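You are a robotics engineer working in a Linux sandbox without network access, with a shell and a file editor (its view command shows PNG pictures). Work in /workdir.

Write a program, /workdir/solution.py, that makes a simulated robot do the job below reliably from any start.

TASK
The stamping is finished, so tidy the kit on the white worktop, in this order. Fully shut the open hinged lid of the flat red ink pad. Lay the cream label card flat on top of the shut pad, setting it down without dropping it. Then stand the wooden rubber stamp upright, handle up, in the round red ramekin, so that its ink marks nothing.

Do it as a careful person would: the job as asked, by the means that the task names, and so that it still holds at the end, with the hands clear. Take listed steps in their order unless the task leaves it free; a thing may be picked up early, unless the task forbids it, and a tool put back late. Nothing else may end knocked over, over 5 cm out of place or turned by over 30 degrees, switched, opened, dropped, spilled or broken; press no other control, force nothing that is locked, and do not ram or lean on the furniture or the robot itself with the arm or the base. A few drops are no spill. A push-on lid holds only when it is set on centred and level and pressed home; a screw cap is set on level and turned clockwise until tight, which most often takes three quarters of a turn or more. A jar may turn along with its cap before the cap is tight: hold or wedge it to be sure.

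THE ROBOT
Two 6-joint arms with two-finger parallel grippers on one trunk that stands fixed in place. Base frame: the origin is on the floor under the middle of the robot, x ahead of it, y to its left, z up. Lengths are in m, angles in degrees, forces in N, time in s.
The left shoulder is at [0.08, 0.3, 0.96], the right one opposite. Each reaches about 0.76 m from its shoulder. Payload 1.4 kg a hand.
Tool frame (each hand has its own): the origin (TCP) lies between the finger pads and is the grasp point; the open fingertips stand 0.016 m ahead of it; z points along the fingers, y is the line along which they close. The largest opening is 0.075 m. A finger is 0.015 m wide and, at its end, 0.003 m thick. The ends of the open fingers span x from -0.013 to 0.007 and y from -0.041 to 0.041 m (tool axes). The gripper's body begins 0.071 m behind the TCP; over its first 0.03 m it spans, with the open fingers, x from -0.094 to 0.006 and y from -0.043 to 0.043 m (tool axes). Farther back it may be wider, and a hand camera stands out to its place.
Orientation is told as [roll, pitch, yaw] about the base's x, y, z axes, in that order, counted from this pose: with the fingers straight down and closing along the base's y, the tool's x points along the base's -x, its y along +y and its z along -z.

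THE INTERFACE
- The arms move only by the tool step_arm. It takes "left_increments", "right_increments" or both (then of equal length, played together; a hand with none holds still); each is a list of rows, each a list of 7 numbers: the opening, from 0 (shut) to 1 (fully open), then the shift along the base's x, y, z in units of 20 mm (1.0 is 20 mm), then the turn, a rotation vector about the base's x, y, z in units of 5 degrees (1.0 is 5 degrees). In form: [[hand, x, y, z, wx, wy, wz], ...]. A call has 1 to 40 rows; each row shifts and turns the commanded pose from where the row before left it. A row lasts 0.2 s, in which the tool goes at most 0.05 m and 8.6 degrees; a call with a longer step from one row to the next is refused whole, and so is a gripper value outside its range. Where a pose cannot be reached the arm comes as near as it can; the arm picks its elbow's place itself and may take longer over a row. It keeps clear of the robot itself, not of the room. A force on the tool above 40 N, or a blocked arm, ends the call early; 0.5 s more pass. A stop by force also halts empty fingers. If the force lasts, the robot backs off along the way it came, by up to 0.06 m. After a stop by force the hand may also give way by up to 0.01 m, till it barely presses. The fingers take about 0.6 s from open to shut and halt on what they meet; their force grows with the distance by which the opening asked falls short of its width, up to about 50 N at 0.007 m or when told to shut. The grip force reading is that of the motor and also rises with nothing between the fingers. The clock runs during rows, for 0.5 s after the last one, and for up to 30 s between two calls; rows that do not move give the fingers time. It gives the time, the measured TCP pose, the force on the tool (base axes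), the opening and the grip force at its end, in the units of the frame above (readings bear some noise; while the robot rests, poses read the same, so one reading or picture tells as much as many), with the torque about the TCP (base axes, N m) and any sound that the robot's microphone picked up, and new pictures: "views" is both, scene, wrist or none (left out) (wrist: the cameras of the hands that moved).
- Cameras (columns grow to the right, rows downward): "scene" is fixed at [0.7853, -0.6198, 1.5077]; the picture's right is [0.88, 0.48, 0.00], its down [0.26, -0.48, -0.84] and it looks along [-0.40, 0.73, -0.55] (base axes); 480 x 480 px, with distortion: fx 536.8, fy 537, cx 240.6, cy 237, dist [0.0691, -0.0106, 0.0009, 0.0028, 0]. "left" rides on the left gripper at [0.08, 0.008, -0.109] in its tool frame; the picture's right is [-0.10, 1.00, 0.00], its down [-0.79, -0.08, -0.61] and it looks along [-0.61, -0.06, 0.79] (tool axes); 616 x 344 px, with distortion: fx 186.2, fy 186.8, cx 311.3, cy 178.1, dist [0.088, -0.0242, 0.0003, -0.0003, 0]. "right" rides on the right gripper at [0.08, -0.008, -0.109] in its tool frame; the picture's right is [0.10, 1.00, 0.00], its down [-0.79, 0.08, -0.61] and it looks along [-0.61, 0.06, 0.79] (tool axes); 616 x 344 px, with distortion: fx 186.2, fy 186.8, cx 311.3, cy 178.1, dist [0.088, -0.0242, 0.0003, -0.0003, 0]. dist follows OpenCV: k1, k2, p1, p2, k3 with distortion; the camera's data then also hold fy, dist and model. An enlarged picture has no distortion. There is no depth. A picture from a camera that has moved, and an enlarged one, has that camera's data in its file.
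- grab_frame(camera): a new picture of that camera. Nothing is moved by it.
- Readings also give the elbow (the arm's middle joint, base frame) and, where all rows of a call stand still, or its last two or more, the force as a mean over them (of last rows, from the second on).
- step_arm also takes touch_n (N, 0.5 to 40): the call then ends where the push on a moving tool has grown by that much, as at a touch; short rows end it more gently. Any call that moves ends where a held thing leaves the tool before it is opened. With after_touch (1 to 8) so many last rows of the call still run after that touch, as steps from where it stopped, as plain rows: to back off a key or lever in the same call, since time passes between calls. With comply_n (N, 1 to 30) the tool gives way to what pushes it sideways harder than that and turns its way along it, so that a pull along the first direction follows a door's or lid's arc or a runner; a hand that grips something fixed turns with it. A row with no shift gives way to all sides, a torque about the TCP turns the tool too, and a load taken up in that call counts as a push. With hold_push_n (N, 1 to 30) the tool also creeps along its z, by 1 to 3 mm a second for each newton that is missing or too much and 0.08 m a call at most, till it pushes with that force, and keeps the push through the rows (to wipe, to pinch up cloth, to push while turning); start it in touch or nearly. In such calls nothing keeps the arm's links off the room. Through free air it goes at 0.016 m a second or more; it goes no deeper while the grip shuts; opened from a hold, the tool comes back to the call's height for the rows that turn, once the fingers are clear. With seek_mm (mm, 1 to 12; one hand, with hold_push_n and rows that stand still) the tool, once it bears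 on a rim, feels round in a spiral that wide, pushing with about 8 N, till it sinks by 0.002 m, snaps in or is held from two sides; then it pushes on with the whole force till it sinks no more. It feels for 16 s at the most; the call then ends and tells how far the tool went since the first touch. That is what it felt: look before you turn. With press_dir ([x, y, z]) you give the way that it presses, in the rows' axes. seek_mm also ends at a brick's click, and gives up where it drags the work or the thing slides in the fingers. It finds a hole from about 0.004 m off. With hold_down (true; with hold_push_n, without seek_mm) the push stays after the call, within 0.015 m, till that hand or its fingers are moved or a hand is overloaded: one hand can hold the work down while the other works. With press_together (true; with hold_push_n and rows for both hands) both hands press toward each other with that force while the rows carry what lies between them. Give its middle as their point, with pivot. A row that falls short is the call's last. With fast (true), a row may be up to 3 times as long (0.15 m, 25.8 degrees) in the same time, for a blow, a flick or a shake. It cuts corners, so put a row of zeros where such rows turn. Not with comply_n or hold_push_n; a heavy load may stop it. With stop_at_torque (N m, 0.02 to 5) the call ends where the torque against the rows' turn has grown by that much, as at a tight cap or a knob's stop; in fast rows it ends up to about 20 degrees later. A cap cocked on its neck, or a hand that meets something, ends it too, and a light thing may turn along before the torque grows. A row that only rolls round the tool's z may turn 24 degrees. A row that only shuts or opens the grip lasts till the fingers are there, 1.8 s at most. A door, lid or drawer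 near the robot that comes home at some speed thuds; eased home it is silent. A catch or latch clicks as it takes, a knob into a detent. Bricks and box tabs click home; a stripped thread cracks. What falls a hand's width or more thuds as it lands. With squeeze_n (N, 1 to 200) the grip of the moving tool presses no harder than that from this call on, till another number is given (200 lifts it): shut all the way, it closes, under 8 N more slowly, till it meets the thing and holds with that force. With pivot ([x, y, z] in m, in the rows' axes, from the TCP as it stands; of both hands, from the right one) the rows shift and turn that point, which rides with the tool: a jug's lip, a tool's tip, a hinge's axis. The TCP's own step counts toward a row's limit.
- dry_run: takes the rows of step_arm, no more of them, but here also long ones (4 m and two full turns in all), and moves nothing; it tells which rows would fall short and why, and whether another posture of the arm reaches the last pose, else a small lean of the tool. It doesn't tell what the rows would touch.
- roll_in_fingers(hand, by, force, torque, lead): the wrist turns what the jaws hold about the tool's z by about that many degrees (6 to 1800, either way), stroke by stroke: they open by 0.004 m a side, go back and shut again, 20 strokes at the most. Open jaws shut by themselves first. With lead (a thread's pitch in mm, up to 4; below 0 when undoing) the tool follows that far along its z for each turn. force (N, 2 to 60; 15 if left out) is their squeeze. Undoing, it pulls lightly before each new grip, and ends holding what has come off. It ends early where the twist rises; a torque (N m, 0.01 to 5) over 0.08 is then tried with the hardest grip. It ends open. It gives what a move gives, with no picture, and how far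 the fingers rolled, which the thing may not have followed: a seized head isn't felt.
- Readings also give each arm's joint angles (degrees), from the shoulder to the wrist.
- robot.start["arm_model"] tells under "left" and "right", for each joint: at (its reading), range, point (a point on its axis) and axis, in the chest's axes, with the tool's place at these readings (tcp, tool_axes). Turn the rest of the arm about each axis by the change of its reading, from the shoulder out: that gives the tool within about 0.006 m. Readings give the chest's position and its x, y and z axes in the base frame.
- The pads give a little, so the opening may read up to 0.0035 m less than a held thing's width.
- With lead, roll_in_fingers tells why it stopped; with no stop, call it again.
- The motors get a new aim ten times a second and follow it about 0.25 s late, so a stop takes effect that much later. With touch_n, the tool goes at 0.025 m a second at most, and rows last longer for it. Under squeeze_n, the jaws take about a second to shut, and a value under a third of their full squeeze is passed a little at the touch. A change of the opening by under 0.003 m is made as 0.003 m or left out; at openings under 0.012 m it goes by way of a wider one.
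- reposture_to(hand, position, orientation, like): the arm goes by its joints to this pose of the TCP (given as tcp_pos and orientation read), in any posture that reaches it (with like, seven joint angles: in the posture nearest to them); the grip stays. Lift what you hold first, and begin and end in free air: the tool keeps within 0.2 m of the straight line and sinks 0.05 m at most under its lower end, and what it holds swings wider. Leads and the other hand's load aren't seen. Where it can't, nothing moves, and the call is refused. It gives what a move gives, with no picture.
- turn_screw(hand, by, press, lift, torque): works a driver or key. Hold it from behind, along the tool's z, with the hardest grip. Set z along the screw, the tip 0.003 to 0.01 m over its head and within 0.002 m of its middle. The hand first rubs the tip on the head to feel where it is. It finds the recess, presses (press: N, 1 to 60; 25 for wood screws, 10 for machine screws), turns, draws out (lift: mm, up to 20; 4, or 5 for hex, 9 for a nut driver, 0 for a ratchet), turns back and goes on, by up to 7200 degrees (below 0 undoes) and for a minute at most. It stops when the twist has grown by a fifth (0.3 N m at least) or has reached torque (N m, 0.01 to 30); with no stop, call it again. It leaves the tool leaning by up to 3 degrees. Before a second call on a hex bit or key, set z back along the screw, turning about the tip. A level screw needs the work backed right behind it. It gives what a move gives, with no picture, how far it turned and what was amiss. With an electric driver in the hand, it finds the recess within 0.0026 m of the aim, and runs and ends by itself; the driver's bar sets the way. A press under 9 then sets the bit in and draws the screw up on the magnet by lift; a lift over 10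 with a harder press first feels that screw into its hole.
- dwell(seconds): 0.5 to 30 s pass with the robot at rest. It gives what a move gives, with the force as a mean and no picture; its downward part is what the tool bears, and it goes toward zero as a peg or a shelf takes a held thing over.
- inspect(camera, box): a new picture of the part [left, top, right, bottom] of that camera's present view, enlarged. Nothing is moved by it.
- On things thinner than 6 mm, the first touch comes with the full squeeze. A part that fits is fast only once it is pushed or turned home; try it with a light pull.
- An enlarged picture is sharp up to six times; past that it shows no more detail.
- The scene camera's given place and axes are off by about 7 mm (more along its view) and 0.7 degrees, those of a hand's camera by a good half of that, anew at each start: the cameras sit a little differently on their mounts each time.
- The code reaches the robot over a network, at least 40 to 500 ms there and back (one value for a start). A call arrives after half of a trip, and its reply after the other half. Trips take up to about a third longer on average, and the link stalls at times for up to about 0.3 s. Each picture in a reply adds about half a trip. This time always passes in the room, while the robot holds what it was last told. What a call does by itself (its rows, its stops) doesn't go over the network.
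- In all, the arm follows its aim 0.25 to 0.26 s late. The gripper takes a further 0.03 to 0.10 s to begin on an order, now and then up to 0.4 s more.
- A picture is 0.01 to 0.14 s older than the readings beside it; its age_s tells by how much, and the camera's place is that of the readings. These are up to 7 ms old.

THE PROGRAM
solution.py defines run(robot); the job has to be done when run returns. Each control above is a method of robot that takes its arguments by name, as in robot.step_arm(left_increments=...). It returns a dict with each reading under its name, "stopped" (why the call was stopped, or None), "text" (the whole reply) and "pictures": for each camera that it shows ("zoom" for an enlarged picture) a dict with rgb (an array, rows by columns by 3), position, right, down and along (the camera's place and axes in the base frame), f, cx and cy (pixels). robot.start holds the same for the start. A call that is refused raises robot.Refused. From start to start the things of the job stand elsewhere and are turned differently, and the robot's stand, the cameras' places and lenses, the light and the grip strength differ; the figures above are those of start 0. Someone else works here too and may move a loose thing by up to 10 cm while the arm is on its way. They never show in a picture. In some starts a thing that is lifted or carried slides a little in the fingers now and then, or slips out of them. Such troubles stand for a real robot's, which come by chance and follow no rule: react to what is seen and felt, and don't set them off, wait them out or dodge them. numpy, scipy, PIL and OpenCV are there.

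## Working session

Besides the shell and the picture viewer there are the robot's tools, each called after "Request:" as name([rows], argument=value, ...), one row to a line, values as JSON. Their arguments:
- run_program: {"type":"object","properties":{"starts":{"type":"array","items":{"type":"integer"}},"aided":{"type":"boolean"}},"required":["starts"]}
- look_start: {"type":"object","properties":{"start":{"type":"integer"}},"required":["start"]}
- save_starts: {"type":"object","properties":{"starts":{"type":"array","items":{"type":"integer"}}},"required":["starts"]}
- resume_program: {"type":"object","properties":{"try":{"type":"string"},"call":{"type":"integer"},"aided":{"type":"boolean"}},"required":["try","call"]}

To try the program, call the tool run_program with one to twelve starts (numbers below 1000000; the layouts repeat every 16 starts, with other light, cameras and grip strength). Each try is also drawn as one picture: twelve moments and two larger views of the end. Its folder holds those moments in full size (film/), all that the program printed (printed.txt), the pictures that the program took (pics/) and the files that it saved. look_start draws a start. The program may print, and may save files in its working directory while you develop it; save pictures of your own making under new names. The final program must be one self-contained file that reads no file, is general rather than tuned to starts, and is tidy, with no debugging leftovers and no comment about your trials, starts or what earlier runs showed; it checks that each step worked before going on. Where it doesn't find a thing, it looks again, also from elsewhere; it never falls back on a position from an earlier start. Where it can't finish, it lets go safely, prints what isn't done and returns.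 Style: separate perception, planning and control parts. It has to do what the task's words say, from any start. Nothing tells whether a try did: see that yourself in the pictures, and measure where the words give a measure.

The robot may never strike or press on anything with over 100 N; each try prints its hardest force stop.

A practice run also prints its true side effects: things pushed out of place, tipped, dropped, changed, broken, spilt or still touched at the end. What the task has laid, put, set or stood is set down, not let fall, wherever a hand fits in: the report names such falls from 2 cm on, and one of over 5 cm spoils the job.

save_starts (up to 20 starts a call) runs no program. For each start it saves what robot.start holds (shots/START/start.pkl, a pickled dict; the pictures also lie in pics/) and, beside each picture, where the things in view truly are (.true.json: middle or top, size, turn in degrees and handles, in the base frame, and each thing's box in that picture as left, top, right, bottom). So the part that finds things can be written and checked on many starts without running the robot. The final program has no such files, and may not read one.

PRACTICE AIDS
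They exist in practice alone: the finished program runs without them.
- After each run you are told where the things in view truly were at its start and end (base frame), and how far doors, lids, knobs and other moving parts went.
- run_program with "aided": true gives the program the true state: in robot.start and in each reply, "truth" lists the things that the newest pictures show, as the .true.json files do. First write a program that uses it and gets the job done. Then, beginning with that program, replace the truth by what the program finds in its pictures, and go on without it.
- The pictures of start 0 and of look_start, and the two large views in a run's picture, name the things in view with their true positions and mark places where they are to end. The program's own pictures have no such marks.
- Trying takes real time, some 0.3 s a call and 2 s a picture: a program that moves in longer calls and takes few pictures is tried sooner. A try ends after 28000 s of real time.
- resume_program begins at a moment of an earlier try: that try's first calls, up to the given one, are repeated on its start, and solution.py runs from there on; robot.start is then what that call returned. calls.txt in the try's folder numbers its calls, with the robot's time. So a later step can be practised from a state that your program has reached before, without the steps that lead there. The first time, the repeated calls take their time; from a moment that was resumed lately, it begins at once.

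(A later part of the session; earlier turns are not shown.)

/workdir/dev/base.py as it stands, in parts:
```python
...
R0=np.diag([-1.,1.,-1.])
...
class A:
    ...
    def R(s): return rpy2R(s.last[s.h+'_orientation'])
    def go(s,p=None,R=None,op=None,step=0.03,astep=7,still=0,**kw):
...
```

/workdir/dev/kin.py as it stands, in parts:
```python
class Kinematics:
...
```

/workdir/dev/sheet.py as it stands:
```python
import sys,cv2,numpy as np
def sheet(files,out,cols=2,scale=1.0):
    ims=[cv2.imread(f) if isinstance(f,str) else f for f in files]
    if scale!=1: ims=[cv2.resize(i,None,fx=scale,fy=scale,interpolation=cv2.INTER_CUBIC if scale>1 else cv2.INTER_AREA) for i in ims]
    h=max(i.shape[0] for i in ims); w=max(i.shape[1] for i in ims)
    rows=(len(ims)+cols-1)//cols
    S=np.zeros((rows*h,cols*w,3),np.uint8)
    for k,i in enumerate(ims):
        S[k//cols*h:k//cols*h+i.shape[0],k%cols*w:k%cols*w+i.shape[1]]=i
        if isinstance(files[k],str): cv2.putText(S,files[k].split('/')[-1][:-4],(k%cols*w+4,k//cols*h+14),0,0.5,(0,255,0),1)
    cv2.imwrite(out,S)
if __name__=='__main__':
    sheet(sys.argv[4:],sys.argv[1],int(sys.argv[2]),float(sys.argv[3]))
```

```bash
cd /workdir; cat > dev/kin2.py <<'EOF'
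UP=np.array([0,0,1.])
def unit(v): return np.asarray(v,float)/np.linalg.norm(v)
def tool_R(az,lean,roll=0):
    return Rot.from_euler('ZYZ',[az,-lean,roll],degrees=True).as_matrix()@R0
class Kin:
    def __init__(self, model, chest):
        keep = [0, 1, 3, 4, 5, 6]
        points = np.array(model["point"])[keep] + chest
        axes = np.array(model["axis"])[keep]
        tool = np.array(model["tool_axes"]).T
        wrist = points[4] + axes[4] * ((points[5] - points[4]) @ axes[4])
        self.base = np.r_[points[0][:2], points[1][2]]
        self.offset = np.linalg.norm(points[1] - self.base)
        self.lengths = np.linalg.norm(np.diff([points[1], points[2], points[3], wrist], axis=0), axis=1)
        tcp=np.array(model["tcp"]) + chest
        self.wrist_in_tool = tool.T @ (wrist - tcp)
        now = self.solve(tcp, tool)[0]
        signs = np.array([np.sign(axes[0][2]), 1, 1, 1, np.sign(-axes[4] @ tool[:, 0]), np.sign(-axes[5] @ tool[:, 2])])
        ends = now[:, None] + signs[:, None] * (np.array(model["range"])[keep] - np.array(model["at"])[keep, None])
        self.low, self.high = ends.min(1), ends.max(1)
        self.now=now; self.signs=signs; self.q0=np.array(model["at"])[keep]
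    def solve(self,p,R):
        wrist=p+R@self.wrist_in_tool
        d=wrist-self.base
        az=np.arctan2(d[1],d[0])
        out=np.array([np.cos(az),np.sin(az),0]); side=np.array([-out[1],out[0],0])
        z=R[:,2]
        swing=np.arcsin(np.clip(z@side,-1,1))
        pitch=np.arctan2(z@out,z[2])%(2*np.pi)
        link=out*np.sin(pitch)+UP*np.cos(pitch)
        ax5=np.cross(link,side)
        roll=np.arctan2(-np.cross(-ax5,R[:,0])@z,-ax5@R[:,0])
        a,b,c=self.lengths
        j4=wrist-c*link
        u,v=(j4-self.base)@out-self.offset,j4[2]-self.base[2]
        cosb=(u*u+v*v-a*a-b*b)/(2*a*b)
        bend=np.arccos(np.clip(cosb,-1,1))
        sh=np.arctan2(u,v)-np.arctan2(b*np.sin(bend),a+b*np.cos(bend))
        elbow=self.base+out*(self.offset+a*np.sin(sh))+UP*a*np.cos(sh)
        return np.degrees([az,sh,bend,pitch-sh-bend,swing,roll]),np.array([elbow,j4,wrist])
    def margin(self,p,R):
        g,_=self.solve(p,R)
        return min((g-self.low).min(),(self.high-g).min(),g[2]-15)
    def q(self,p,R): return self.q0+self.signs*(self.solve(p,R)[0]-self.now)
EOF
cat > dev/t2.py <<'EOF'
for f in ['base','kin','kin2']: exec(open(f'dev/{f}.py').read())
d=pickle.load(open('shots/0/start.pkl','rb'))
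for h in ['left','right']:
    K=Kinematics(d['arm_model'][h],np.array(d['chest position'])); K2=Kin(d['arm_model'][h],np.array(d['chest position']))
    print(K2.__dict__)
    for dq in [[10,5,-10,-20,30,40],[-30,25,-40,-60,-50,-100]]:
        q=K.q0+dq; p,R,_,_=K.fk(q); print(q,K2.q(p,R).round(2),K2.margin(p,R))
EOF
python3 dev/t2.py
```

```text
{'base': array([0.06  , 0.3001, 0.96  ]), 'offset': np.float64(0.020000249998437525), 'lengths': array([0.26403827, 0.25223503, 0.07401149]), 'wrist_in_tool': array([-4.40692730e-02,  8.42310112e-05, -1.66310813e-01]), 'low': array([-172.99256831,  -87.99309949,  -11.76912115,  -74.23142209,
        -87.99695271, -118.00035789]), 'high': array([148.00743169, 118.00690051, 161.23087885, 101.76857791,
        88.00304729, 117.99964211]), 'now': array([  0.22743169,   7.79690051, 104.30087885,  68.17857791,
        -0.33695271,  -0.25035789]), 'signs': array([-1.,  1.,  1.,  1.,  1.,  1.]), 'q0': array([ -0.22,   7.79, 118.07,  54.41,  89.66,  -0.25])}
[  9.78  12.79 108.07  34.41 119.66  39.75] [  9.78  12.79 108.08  34.41 119.66  39.75] 53.59353860647992
[ -30.22   32.79   78.07   -5.59   39.66 -100.25] [ -30.22   32.78   78.07   -5.58   39.66 -100.25] 17.751925712334895
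{'base': array([ 0.06  , -0.2999,  0.96  ]), 'offset': np.float64(0.020000000000000004), 'lengths': array([0.26403504, 0.25223134, 0.07394697]), 'wrist_in_tool': array([-4.40347952e-02, -4.24591280e-05, -1.66351011e-01]), 'low': array([-148.00035202,  -87.98746936,  -11.7632348 ,  -74.25884785,
        -88.00101214, -117.99496866]), 'high': array([172.99964798, 118.01253064, 161.2367652 , 101.74115215,
        87.99898786, 118.00503134]), 'now': array([-7.03520242e-02,  7.96253064e+00,  1.04556765e+02,  6.79911521e+01,
        3.88987862e-01,  2.25031344e-01]), 'signs': array([ 1.,  1.,  1.,  1., -1., -1.]), 'q0': array([-7.0000e-02,  7.9500e+00,  1.1832e+02,  5.4250e+01,  8.9610e+01,
       -2.2000e-01])}
[  9.93  12.95 108.32  34.25 119.61  39.78] [  9.93  12.94 108.32  34.26 119.61  39.78] 53.74192665745433
[ -30.07   32.95   78.32   -5.75   39.61 -100.22] [ -30.07   32.93   78.32   -5.73   39.61 -100.21] 17.79032730281297
```

```bash
cd /workdir; cat dev/base.py dev/kin2.py > solution.py; cat >> solution.py <<'EOF'
def run(robot):
    L=A(robot,'left'); Rr=A(robot,'right')
    ch=np.array(robot.start['chest position'])
    K={h:Kin(robot.start['arm_model'][h],ch) for h in ['left','right']}
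    keep('start',robot.start)
    L.go([0.28,0.3,1.02]); Rr.go([0.28,-0.3,1.02])
    L.go([0.33,0.3,1.1],tool_R(0,40)); Rr.go([0.33,-0.3,1.1],tool_R(0,40))
    keep('up',robot.grab_frame(camera='scene'))
    def visit(a,poses):
        for p,o in poses:
            m=K[a.h].margin(np.array(p),tool_R(*o))
            print('margin',m)
            if m<2: continue
            keep(a.h,a.go(p,tool_R(*o),still=2,views='wrist'))
    visit(L,[([0.42,0.25,1.08],(0,35,0)),([0.5,0.2,1.08],(-10,45,0)),([0.55,0.12,1.08],(-20,55,0)),([0.55,0.12,1.08],(-20,55,60)),([0.55,0.2,1.1],(-20,55,90)),
      ([0.55,0.3,1.1],(0,55,0)),([0.55,0.3,1.1],(0,55,-60)),([0.55,0.15,1.1],(-20,55,-90)),([0.45,0.1,1.05],(0,60,-90)),([0.40,0.05,1.03],(-10,85,-90)),([0.45,0.25,1.08],(0,45,0)),([0.33,0.3,1.1],(0,40,0))])
    visit(Rr,[([0.42,-0.1,1.08],(20,40,0)),([0.5,0.0,1.08],(30,55,0)),([0.55,0.05,1.08],(30,60,60)),([0.55,0.05,1.08],(30,60,90)),([0.55,0.0,1.08],(30,60,-60)),([0.52,0.05,1.08],(30,60,-90)),([0.40,0.03,1.03],(10,85,-90)),([0.45,0.05,1.08],(35,55,0))])
    # gripper shape
    Rr.go(op=0,still=3)
    keep('sc',robot.inspect(camera='scene',box=[150,150,330,330]))
    Rr.go([0.45,0.05,1.08],tool_R(35,80,0))
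    keep('sc',robot.inspect(camera='scene',box=[150,150,330,330]))
EOF
```

```text
(no output)
```

Request:
run_program(starts=[0], aided=true)

```text
start 0: the program ran to its end; ended at 62 s after 29 calls; force stops 0; side effects: none; picture: runs/003_start0/film.png
truly, at the start (base frame, m): ink pad lid middle [0.642, 0.049, 0.955], turned to 92.2 degrees (shut 0.0, open 180.0); label card middle [0.424, 0.064, 0.911], turned 127.0 degrees; ink pad middle [0.659, 0.089, 0.917], turned 157.0 degrees; rubber stamp middle [0.426, 0.255, 0.949], turned -152.0 degrees; ramekin middle [0.627, 0.289, 0.933], turned -110.0 degrees; sponge middle [0.54, -0.395, 0.926]; dish cloth middle [0.536, -0.181, 0.911], its own corners [[0.381, -0.022, 0.911], [0.378, -0.325, 0.911], [0.682, -0.333, 0.911], [0.684, -0.031, 0.911]], 100% lying open; top drawer middle [0.624, 0.117, 0.786], slid to 0.0 (shut 0.0, open 0.475); second drawer middle [0.624, 0.117, 0.641], slid to 0.0 (shut 0.0, open 0.475)
truly, at the end (base frame, m): ink pad lid middle [0.642, 0.049, 0.955], turned to 92.2 degrees (shut 0.0, open 180.0); label card middle [0.424, 0.064, 0.911], turned 127.0 degrees; ink pad middle [0.659, 0.089, 0.917], turned 157.0 degrees; rubber stamp middle [0.426, 0.255, 0.949], turned -152.0 degrees; ramekin middle [0.627, 0.289, 0.933], turned -110.0 degrees; dish cloth middle [0.536, -0.181, 0.911], its own corners [[0.381, -0.022, 0.911], [0.378, -0.325, 0.911], [0.682, -0.333, 0.911], [0.684, -0.031, 0.911]], 100% lying open; top drawer middle [0.624, 0.117, 0.786], slid to 0.0 (shut 0.0, open 0.475); kraft soap box middle [0.76, 0.23, 0.926], turned -90.0 degrees; kettle switch middle [0.773, -0.143, 0.948], turned to 0.0 degrees (shut 0.0, open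 14.0)
truly, parts that move: ink pad lid turns from 0 (shut) to 180 (open) degrees: 92.2 at the start, 92.2 to 92.2 on the way, 92.2 at the end; top drawer slides from 0 (shut) to 475 (open) mm: 0 at the start, 0 to 0 on the way, 0 at the end; second drawer slides from 0 (shut) to 475 (open) mm: 0 at the start, 0 to 0 on the way, 0 at the end; kettle switch turns from 0 (shut) to 14 (open) degrees: 0 at the start, 0 to 0 on the way, 0 at the end; kettle lid turns from 0 (shut) to 82 (open) degrees: -0 at the start, -0 to -0 on the way, -0 at the end
.3, -64.0] None
margin 33.41790234029024
left cmd [0.4  0.05 1.03] [  85.    0. -100.] got [0.4012 0.0474 1.0337] [85.1, -0.4, -100.1] F [1.3, -0.3, 2.3] w 0.0749 q [57.4, 7.0, 0.0, 137.5, -47.2, 137.1, -84.3] None
margin 43.186380804499954
left cmd [0.45 0.25 1.08] [  0. -45.   0.] got [0.4475 0.2489 1.0796] [0.2, -45.2, -0.2] F [-3.4, 0.8, -3.3] w 0.0749 q [9.7, -2.8, 0.0, 93.5, 44.5, 96.8, 6.7] None
margin 26.51988550409736
left cmd [0.33 0.3  1.1 ] [  0. -40.   0.] got [0.3331 0.2995 1.1006] [-0.1, -40.4, 0.2] F [2.3, -1.1, 0.7] w 0.0749 q [0.2, -21.7, 0.0, 100.4, 60.9, 90.1, 0.2] None
margin 34.97978992955224
right cmd [ 0.42 -0.1   1.08] [  0. -40.  20.] got [ 0.4166 -0.1024  1.0773] [0.0, -39.3, 19.9] F [-4.4, -4.4, -5.4] w 0.0749 q [30.9, 6.1, 0.0, 81.8, 53.3, 96.9, 8.5] None
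margin 43.46964242907046
right cmd [0.5  0.   1.08] [  0. -55.  30.] got [ 4.9930e-01 -5.0000e-04  1.0798e+00] [0.3, -55.0, 29.2] F [-0.3, 0.3, 0.6] w 0.0749 q [35.5, 20.5, 0.0, 72.6, 32.0, 94.8, 3.6] None
margin 33.57372862553489
right cmd [0.55 0.05 1.08] [-56.3 -25.7 103.9] got [0.5491 0.0459 1.0808] [-55.9, -25.8, 103.4] F [-4.1, -5.0, -2.2] w 0.0749 q [41.4, 32.2, 0.0, 62.7, 25.8, 99.9, -53.8] None
margin 34.4004338138126
right cmd [0.55 0.05 1.08] [-60.  -0. 120.] got [0.5521 0.0501 1.0726] [-59.2, -0.2, 119.9] F [3.6, 3.9, 1.5] w 0.0749 q [42.4, 30.5, 0.0, 71.2, 19.6, 100.6, -83.4] None
margin 47.30419336054796
right cmd [0.55 0.   1.08] [ 56.3 -25.7 -43.9] got [0.5507 0.0012 1.0732] [55.3, -25.8, -43.4] F [4.5, 2.6, 1.1] w 0.0749 q [27.2, 24.4, 0.0, 75.9, 20.5, 87.7, 58.2] None
margin 26.061033397299298
right cmd [0.52 0.05 1.08] [ 60.   0. -60.] got [0.5227 0.0501 1.0753] [59.2, -0.3, -59.6] F [3.1, 1.2, 1.5] w 0.0749 q [33.6, 21.9, 0.0, 83.3, 15.6, 92.8, 91.4] None
margin 23.114317098088833
right cmd [0.4  0.03 1.03] [ 85.  -0. -80.] got [0.4026 0.0299 1.033 ] [85.2, 0.6, -79.8] F [0.6, 0.0, 2.4] w 0.0749 q [53.9, 7.7, 0.0, 137.4, -48.4, 133.5, 95.2] None
margin 46.01745360338019
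right cmd [0.45 0.05 1.08] [ -0. -55.  35.] got [0.4486 0.0483 1.081 ] [0.6, -55.4, 34.0] F [-3.0, -3.3, -2.8] w 0.0749 q [43.7, 18.0, 0.0, 76.1, 30.8, 97.4, 5.5] None
right cmd [0.45 0.05 1.08] [ -0. -55.  35.] got [0.4486 0.0483 1.0807] [0.2, -55.2, 34.5] F [0.4, -0.6, -0.6] w 0.0 q [43.8, 18.2, 0.0, 75.7, 31.2, 97.4, 5.3] None
right cmd [0.45 0.05 1.08] [ -0. -80.  35.] got [0.4514 0.0506 1.0752] [-0.2, -79.3, 35.3] F [4.0, 2.8, 2.3] w 0.0 q [44.7, 7.4, 0.0, 109.8, -16.3, 99.4, 1.8] None
```

```bash
cd /workdir; P=runs/003_start0/pics; python3 dev/sheet.py pics/a.png 3 1 $(ls $P/*_left.png $P/*_right.png | grep -v 000_); python3 dev/sheet.py pics/b.png 2 1.5 $P/*zoom.png;  cut -c1-250 runs/003_start0/printed.txt | grep -v margin
```

```text
left cmd [0.28 0.3  1.02] [-0.3  0.3  0. ] got [0.2783 0.3001 1.0188] [-0.3, 1.1, 0.1] F [-3.3, -0.8, -4.5] w 0.0749 q [-0.3, -0.6, 0.0, 96.6, 85.1, 89.7, -0.1] None
right cmd [ 0.28 -0.3   1.02] [0.4 0.5 0.2] got [ 0.2776 -0.2994  1.0174] [0.4, 1.1, 0.1] F [-2.3, 1.5, -2.9] w 0.0749 q [-0.1, -0.9, 0.0, 97.1, 84.8, 89.6, -0.2] None
left cmd [0.33 0.3  1.1 ] [  0. -40.   0.] got [0.3301 0.3    1.1002] [0.0, -39.9, -0.1] F [3.1, -0.8, 3.3] w 0.0749 q [0.0, -21.9, 0.0, 100.3, 61.7, 90.0, 0.0] None
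right cmd [ 0.33 -0.3   1.1 ] [  0. -40.   0.] got [ 0.3286 -0.2999  1.1006] [0.0, -39.9, 0.0] F [1.9, 0.1, 3.3] w 0.0749 q [0.0, -22.1, 0.0, 100.4, 61.9, 90.0, 0.1] None
left cmd [0.42 0.25 1.08] [  0. -35.   0.] got [0.4155 0.2516 1.0767] [0.1, -34.5, -0.5] F [-4.5, 1.0, -3.7] w 0.0749 q [9.2, -0.2, 0.0, 86.5, 59.6, 95.0, 7.1] None
left cmd [0.5  0.2  1.08] [ -0. -45. -10.] got [0.4948 0.203  1.0769] [-0.2, -44.3, -9.2] F [-3.8, 1.5, -3.4] w 0.0749 q [13.3, 9.7, 0.0, 80.4, 45.7, 92.6, 2.9] None
left cmd [0.55 0.12 1.08] [  0. -55. -20.] got [0.5448 0.1236 1.0811] [-0.3, -54.7, -19.1] F [-4.4, 0.6, -2.7] w 0.0749 q [20.1, 16.9, 0.0, 77.0, 31.4, 90.4, 0.5] None
left cmd [0.55 0.12 1.08] [-51.  -24.2  51.7] got [0.5504 0.1195 1.0758] [-50.1, -24.2, 51.2] F [3.2, -0.7, 1.9] w 0.0749 q [14.9, 15.6, 0.0, 83.5, 26.8, 86.0, 56.7] None
left cmd [0.55 0.2  1.1 ] [-55.   0.  70.] got [0.5524 0.2019 1.0973] [-54.9, -0.3, 69.9] F [-1.0, -1.3, -1.1] w 0.0749 q [1.6, 10.6, 0.0, 89.1, 26.7, 75.1, 78.9] None
left cmd [0.55 0.3  1.1 ] [  0. -55.   0.] got [0.5513 0.2984 1.0959] [-0.5, -54.4, 0.4] F [3.8, 0.1, 2.8] w 0.0749 q [0.1, 12.0, 0.0, 79.6, 34.0, 90.0, 0.3] None
left cmd [0.55 0.3  1.1 ] [ 51.  -24.2 -71.7] got [0.5511 0.301  1.096 ] [50.3, -24.3, -71.2] F [2.5, -1.1, 0.4] w 0.0749 q [5.7, 8.8, 0.0, 87.3, 29.6, 94.6, -56.3] None
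left cmd [0.55 0.15 1.1 ] [  55.   -0. -110.] got [0.5476 0.1533 1.0984] [54.8, 0.1, -109.5] F [-4.3, 2.2, -2.4] w 0.0749 q [22.5, 9.0, 0.0, 91.1, 25.2, 92.5, -88.3] None
left cmd [0.45 0.1  1.05] [ 60.  -0. -90.] got [0.4514 0.0994 1.0553] [60.6, -0.5, -90.3] F [0.3, -0.1, 1.8] w 0.0749 q [44.6, 4.1, 0.0, 108.7, 15.3, 127.3, -64.0] None
left cmd [0.4  0.05 1.03] [  85.    0. -100.] got [0.4012 0.0474 1.0337] [85.1, -0.4, -100.1] F [1.3, -0.3, 2.3] w 0.0749 q [57.4, 7.0, 0.0, 137.5, -47.2, 137.1, -84.3] None
left cmd [0.45 0.25 1.08] [  0. -45.   0.] got [0.4475 0.2489 1.0796] [0.2, -45.2, -0.2] F [-3.4, 0.8, -3.3] w 0.0749 q [9.7, -2.8, 0.0, 93.5, 44.5, 96.8, 6.7] None
left cmd [0.33 0.3  1.1 ] [  0. -40.   0.] got [0.3331 0.2995 1.1006] [-0.1, -40.4, 0.2] F [2.3, -1.1, 0.7] w 0.0749 q [0.2, -21.7, 0.0, 100.4, 60.9, 90.1, 0.2] None
right cmd [ 0.42 -0.1   1.08] [  0. -40.  20.] got [ 0.4166 -0.1024  1.0773] [0.0, -39.3, 19.9] F [-4.4, -4.4, -5.4] w 0.0749 q [30.9, 6.1, 0.0, 81.8, 53.3, 96.9, 8.5] None
right cmd [0.5  0.   1.08] [  0. -55.  30.] got [ 4.9930e-01 -5.0000e-04  1.0798e+00] [0.3, -55.0, 29.2] F [-0.3, 0.3, 0.6] w 0.0749 q [35.5, 20.5, 0.0, 72.6, 32.0, 94.8, 3.6] None
right cmd [0.55 0.05 1.08] [-56.3 -25.7 103.9] got [0.5491 0.0459 1.0808] [-55.9, -25.8, 103.4] F [-4.1, -5.0, -2.2] w 0.0749 q [41.4, 32.2, 0.0, 62.7, 25.8, 99.9, -53.8] None
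right cmd [0.55 0.05 1.08] [-60.  -0. 120.] got [0.5521 0.0501 1.0726] [-59.2, -0.2, 119.9] F [3.6, 3.9, 1.5] w 0.0749 q [42.4, 30.5, 0.0, 71.2, 19.6, 100.6, -83.4] None
right cmd [0.55 0.   1.08] [ 56.3 -25.7 -43.9] got [0.5507 0.0012 1.0732] [55.3, -25.8, -43.4] F [4.5, 2.6, 1.1] w 0.0749 q [27.2, 24.4, 0.0, 75.9, 20.5, 87.7, 58.2] None
right cmd [0.52 0.05 1.08] [ 60.   0. -60.] got [0.5227 0.0501 1.0753] [59.2, -0.3, -59.6] F [3.1, 1.2, 1.5] w 0.0749 q [33.6, 21.9, 0.0, 83.3, 15.6, 92.8, 91.4] None
right cmd [0.4  0.03 1.03] [ 85.  -0. -80.] got [0.4026 0.0299 1.033 ] [85.2, 0.6, -79.8] F [0.6, 0.0, 2.4] w 0.0749 q [53.9, 7.7, 0.0, 137.4, -48.4, 133.5, 95.2] None
right cmd [0.45 0.05 1.08] [ -0. -55.  35.] got [0.4486 0.0483 1.081 ] [0.6, -55.4, 34.0] F [-3.0, -3.3, -2.8] w 0.0749 q [43.7, 18.0, 0.0, 76.1, 30.8, 97.4, 5.5] None
right cmd [0.45 0.05 1.08] [ -0. -55.  35.] got [0.4486 0.0483 1.0807] [0.2, -55.2, 34.5] F [0.4, -0.6, -0.6] w 0.0 q [43.8, 18.2, 0.0, 75.7, 31.2, 97.4, 5.3] None
right cmd [0.45 0.05 1.08] [ -0. -80.  35.] got [0.4514 0.0506 1.0752] [-0.2, -79.3, 35.3] F [4.0, 2.8, 2.3] w 0.0 q [44.7, 7.4, 0.0, 109.8, -16.3, 99.4, 1.8] None
```

View /workdir/pics/a.png

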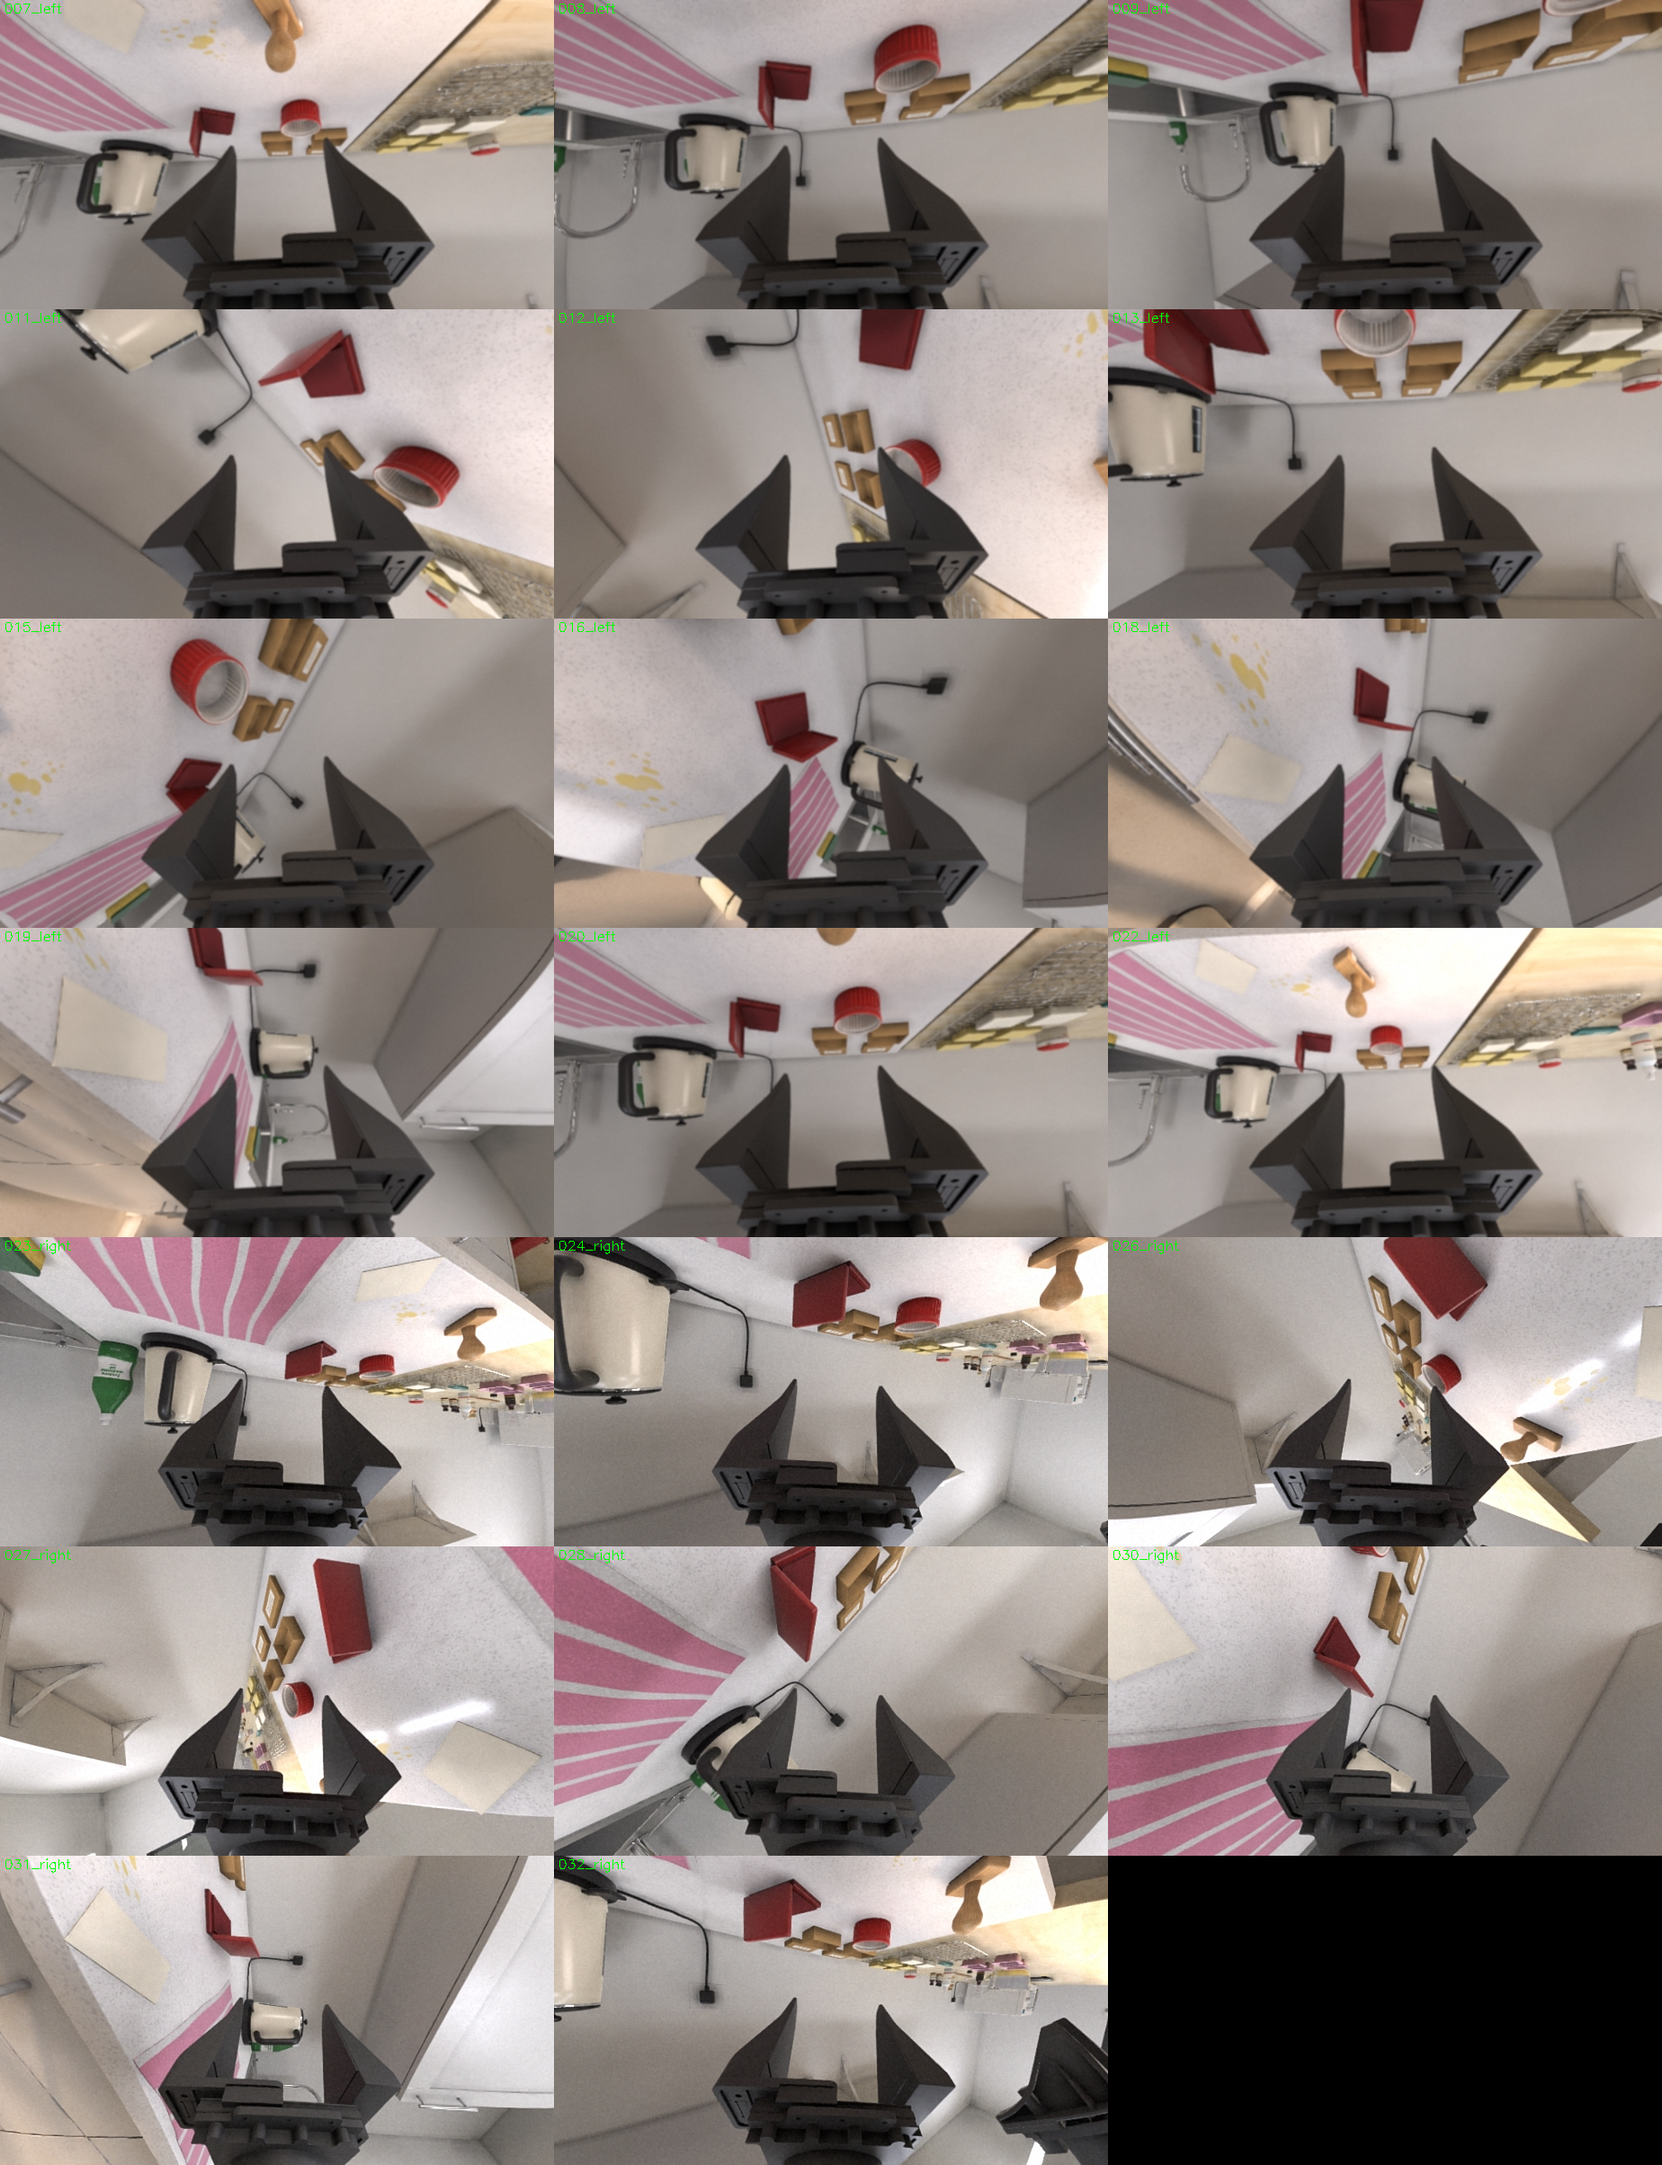

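View /workdir/pics/b.png

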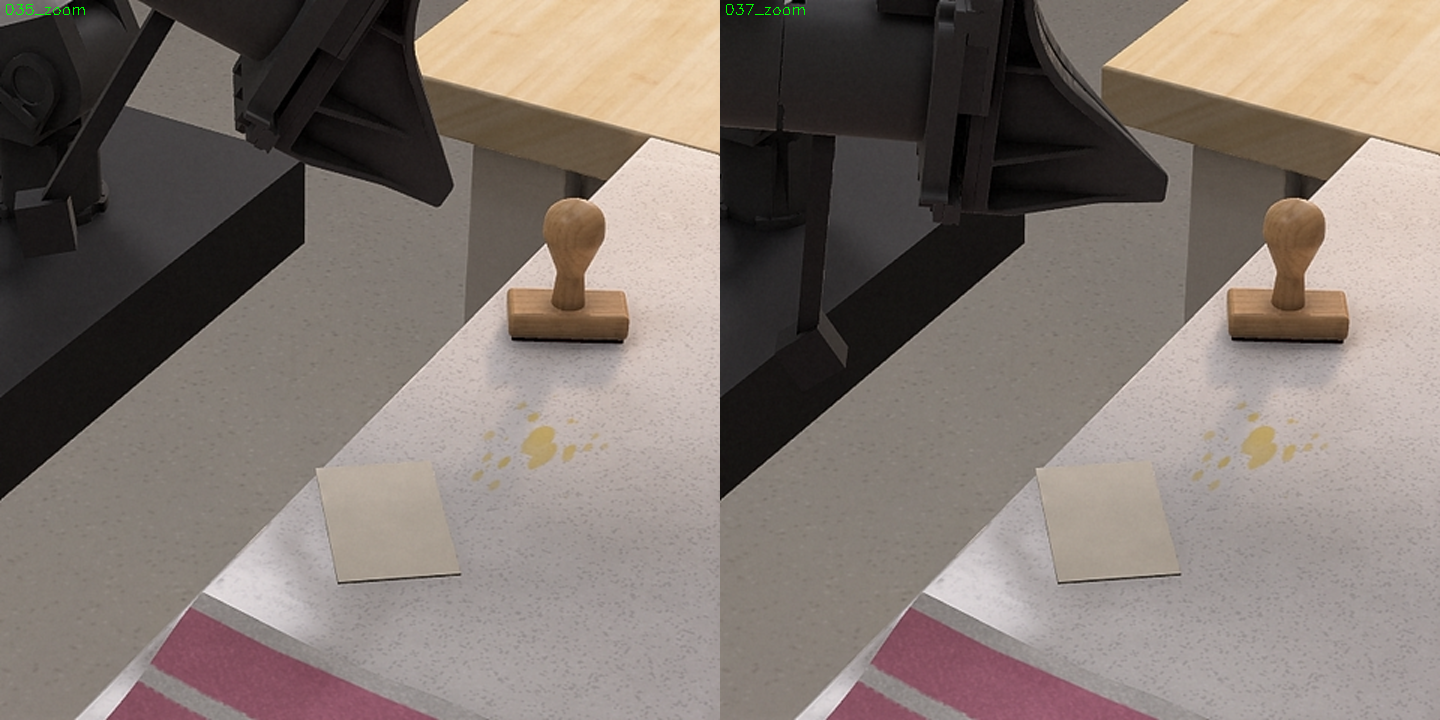

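Request:
save_starts(starts=[16,17,18,19,20,21,22,23,24,25,26,27,28,29,30,31,32,33,34,35])

```text
shots/16: start.pkl, pics/000_scene.true.json, pics/000_right.true.json, pics/000_left.true.json
shots/17: start.pkl, pics/000_scene.true.json, pics/000_right.true.json, pics/000_left.true.json
shots/18: start.pkl, pics/000_scene.true.json, pics/000_right.true.json, pics/000_left.true.json
shots/19: start.pkl, pics/000_scene.true.json, pics/000_right.true.json, pics/000_left.true.json
shots/20: start.pkl, pics/000_scene.true.json, pics/000_right.true.json, pics/000_left.true.json
shots/21: start.pkl, pics/000_scene.true.json, pics/000_right.true.json, pics/000_left.true.json
shots/22: start.pkl, pics/000_scene.true.json, pics/000_right.true.json, pics/000_left.true.json
shots/23: start.pkl, pics/000_scene.true.json, pics/000_right.true.json, pics/000_left.true.json
shots/24: start.pkl, pics/000_scene.true.json, pics/000_right.true.json, pics/000_left.true.json
shots/25: start.pkl, pics/000_scene.true.json, pics/000_right.true.json, pics/000_left.true.json
shots/26: start.pkl, pics/000_scene.true.json, pics/000_right.true.json, pics/000_left.true.json
shots/27: start.pkl, pics/000_scene.true.json, pics/000_right.true.json, pics/000_left.true.json
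shots/28: start.pkl, pics/000_scene.true.json, pics/000_right.true.json, pics/000_left.true.json
shots/29: start.pkl, pics/000_scene.true.json, pics/000_right.true.json, pics/000_left.true.json
shots/30: start.pkl, pics/000_scene.true.json, pics/000_right.true.json, pics/000_left.true.json
shots/31: start.pkl, pics/000_scene.true.json, pics/000_right.true.json, pics/000_left.true.json
shots/32: start.pkl, pics/000_scene.true.json, pics/000_right.true.json, pics/000_left.true.json
shots/33: start.pkl, pics/000_scene.true.json, pics/000_right.true.json, pics/000_left.true.json
shots/34: start.pkl, pics/000_scene.true.json, pics/000_right.true.json, pics/000_left.true.json
shots/35: start.pkl, pics/000_scene.true.json, pics/000_right.true.json, pics/000_left.true.json
```

Request:
save_starts(starts=[36,37,38,39,40,41,42,43,44,45,46,47,48,49,50,51,52,53,54,55])

```text
shots/36: start.pkl, pics/000_scene.true.json, pics/000_right.true.json, pics/000_left.true.json
shots/37: start.pkl, pics/000_scene.true.json, pics/000_right.true.json, pics/000_left.true.json
shots/38: start.pkl, pics/000_scene.true.json, pics/000_right.true.json, pics/000_left.true.json
shots/39: start.pkl, pics/000_scene.true.json, pics/000_right.true.json, pics/000_left.true.json
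shots/40: start.pkl, pics/000_scene.true.json, pics/000_right.true.json, pics/000_left.true.json
shots/41: start.pkl, pics/000_scene.true.json, pics/000_right.true.json, pics/000_left.true.json
shots/42: start.pkl, pics/000_scene.true.json, pics/000_right.true.json, pics/000_left.true.json
shots/43: start.pkl, pics/000_scene.true.json, pics/000_right.true.json, pics/000_left.true.json
shots/44: start.pkl, pics/000_scene.true.json, pics/000_right.true.json, pics/000_left.true.json
shots/45: start.pkl, pics/000_scene.true.json, pics/000_right.true.json, pics/000_left.true.json
shots/46: start.pkl, pics/000_scene.true.json, pics/000_right.true.json, pics/000_left.true.json
shots/47: start.pkl, pics/000_scene.true.json, pics/000_right.true.json, pics/000_left.true.json
shots/48: start.pkl, pics/000_scene.true.json, pics/000_right.true.json, pics/000_left.true.json
shots/49: start.pkl, pics/000_scene.true.json, pics/000_right.true.json, pics/000_left.true.json
shots/50: start.pkl, pics/000_scene.true.json, pics/000_right.true.json, pics/000_left.true.json
shots/51: start.pkl, pics/000_scene.true.json, pics/000_right.true.json, pics/000_left.true.json
shots/52: start.pkl, pics/000_scene.true.json, pics/000_right.true.json, pics/000_left.true.json
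shots/53: start.pkl, pics/000_scene.true.json, pics/000_right.true.json, pics/000_left.true.json
shots/54: start.pkl, pics/000_scene.true.json, pics/000_right.true.json, pics/000_left.true.json
shots/55: start.pkl, pics/000_scene.true.json, pics/000_right.true.json, pics/000_left.true.json
```

```bash
cd /workdir; python3 dev/sheet.py pics/a.png 6 0.6 $(for i in $(seq 16 51); do echo shots/$i/pics/000_scene.png; done); python3 -c "
import pickle,json
for s in [0,16,32,48,1,17,33,49]:
    d=pickle.load(open(f'shots/{s}/start.pkl','rb'))
    T={}
    for c in ['scene','left','right']:
        for t in json.load(open(f'shots/{s}/pics/000_{c}.true.json'))['things']: T.setdefault(t['name'],t)
    p=d['pictures']['scene']
    print(s,p['position'],p['f'],[(T[n]['centre'],T[n]['yaw']) for n in ['ink pad','label card','rubber stamp','ramekin'] if n in T], T['ink pad lid']['now'], d['pictures']['left']['f'], d['pictures']['left']['rgb'].shape)
"
```

```text
0 [ 0.7853 -0.6198  1.5077] 536.8 [([0.659, 0.089, 0.917], 157.0), ([0.424, 0.064, 0.911], 127.0), ([0.426, 0.255, 0.949], -152.0), ([0.627, 0.289, 0.933], -110.0)] 92.2 186.2 (344, 616, 3)
16 [ 0.2228 -0.526   1.6746] 636.4 [([0.659, 0.089, 0.917], 157.0), ([0.424, 0.064, 0.911], 127.0), ([0.426, 0.255, 0.949], -152.0), ([0.627, 0.289, 0.933], -110.0)] 92.2 186.2 (344, 616, 3)
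32 [0.5746 0.6998 1.5629] 611.9 [([0.659, 0.089, 0.917], 157.0), ([0.424, 0.064, 0.911], 127.0), ([0.426, 0.255, 0.949], -152.0), ([0.627, 0.289, 0.933], -110.0)] 92.2 186.2 (344, 616, 3)
48 [ 0.3572 -0.698   1.5066] 597.9 [([0.659, 0.089, 0.917], 157.0), ([0.424, 0.064, 0.911], 127.0), ([0.426, 0.255, 0.949], -152.0), ([0.627, 0.289, 0.933], -110.0)] 92.2 186.2 (344, 616, 3)
1 [0.316  0.8264 1.9877] 641.3 [([0.601, 0.06, 0.917], 90.0), ([0.497, 0.108, 0.911], -42.0), ([0.615, 0.262, 0.949], -77.0), ([0.512, 0.344, 0.933], -7.0)] 92.2 186.2 (344, 616, 3)
17 [0.2602 0.6326 1.6739] 635.1 [([0.601, 0.06, 0.917], 90.0), ([0.497, 0.108, 0.911], -42.0), ([0.615, 0.262, 0.949], -77.0), ([0.512, 0.344, 0.933], -7.0)] 92.2 186.2 (344, 616, 3)
33 [0.0834 0.4733 1.7245] 529.2 [([0.601, 0.06, 0.917], 90.0), ([0.497, 0.108, 0.911], -42.0), ([0.615, 0.262, 0.949], -77.0), ([0.512, 0.344, 0.933], -7.0)] 92.2 186.2 (344, 616, 3)
49 [ 0.2897 -0.6909  1.4863] 641.3 [([0.601, 0.06, 0.917], 90.0), ([0.497, 0.108, 0.911], -42.0), ([0.615, 0.262, 0.949], -77.0), ([0.512, 0.344, 0.933], -7.0)] 92.2 186.2 (344, 616, 3)
```

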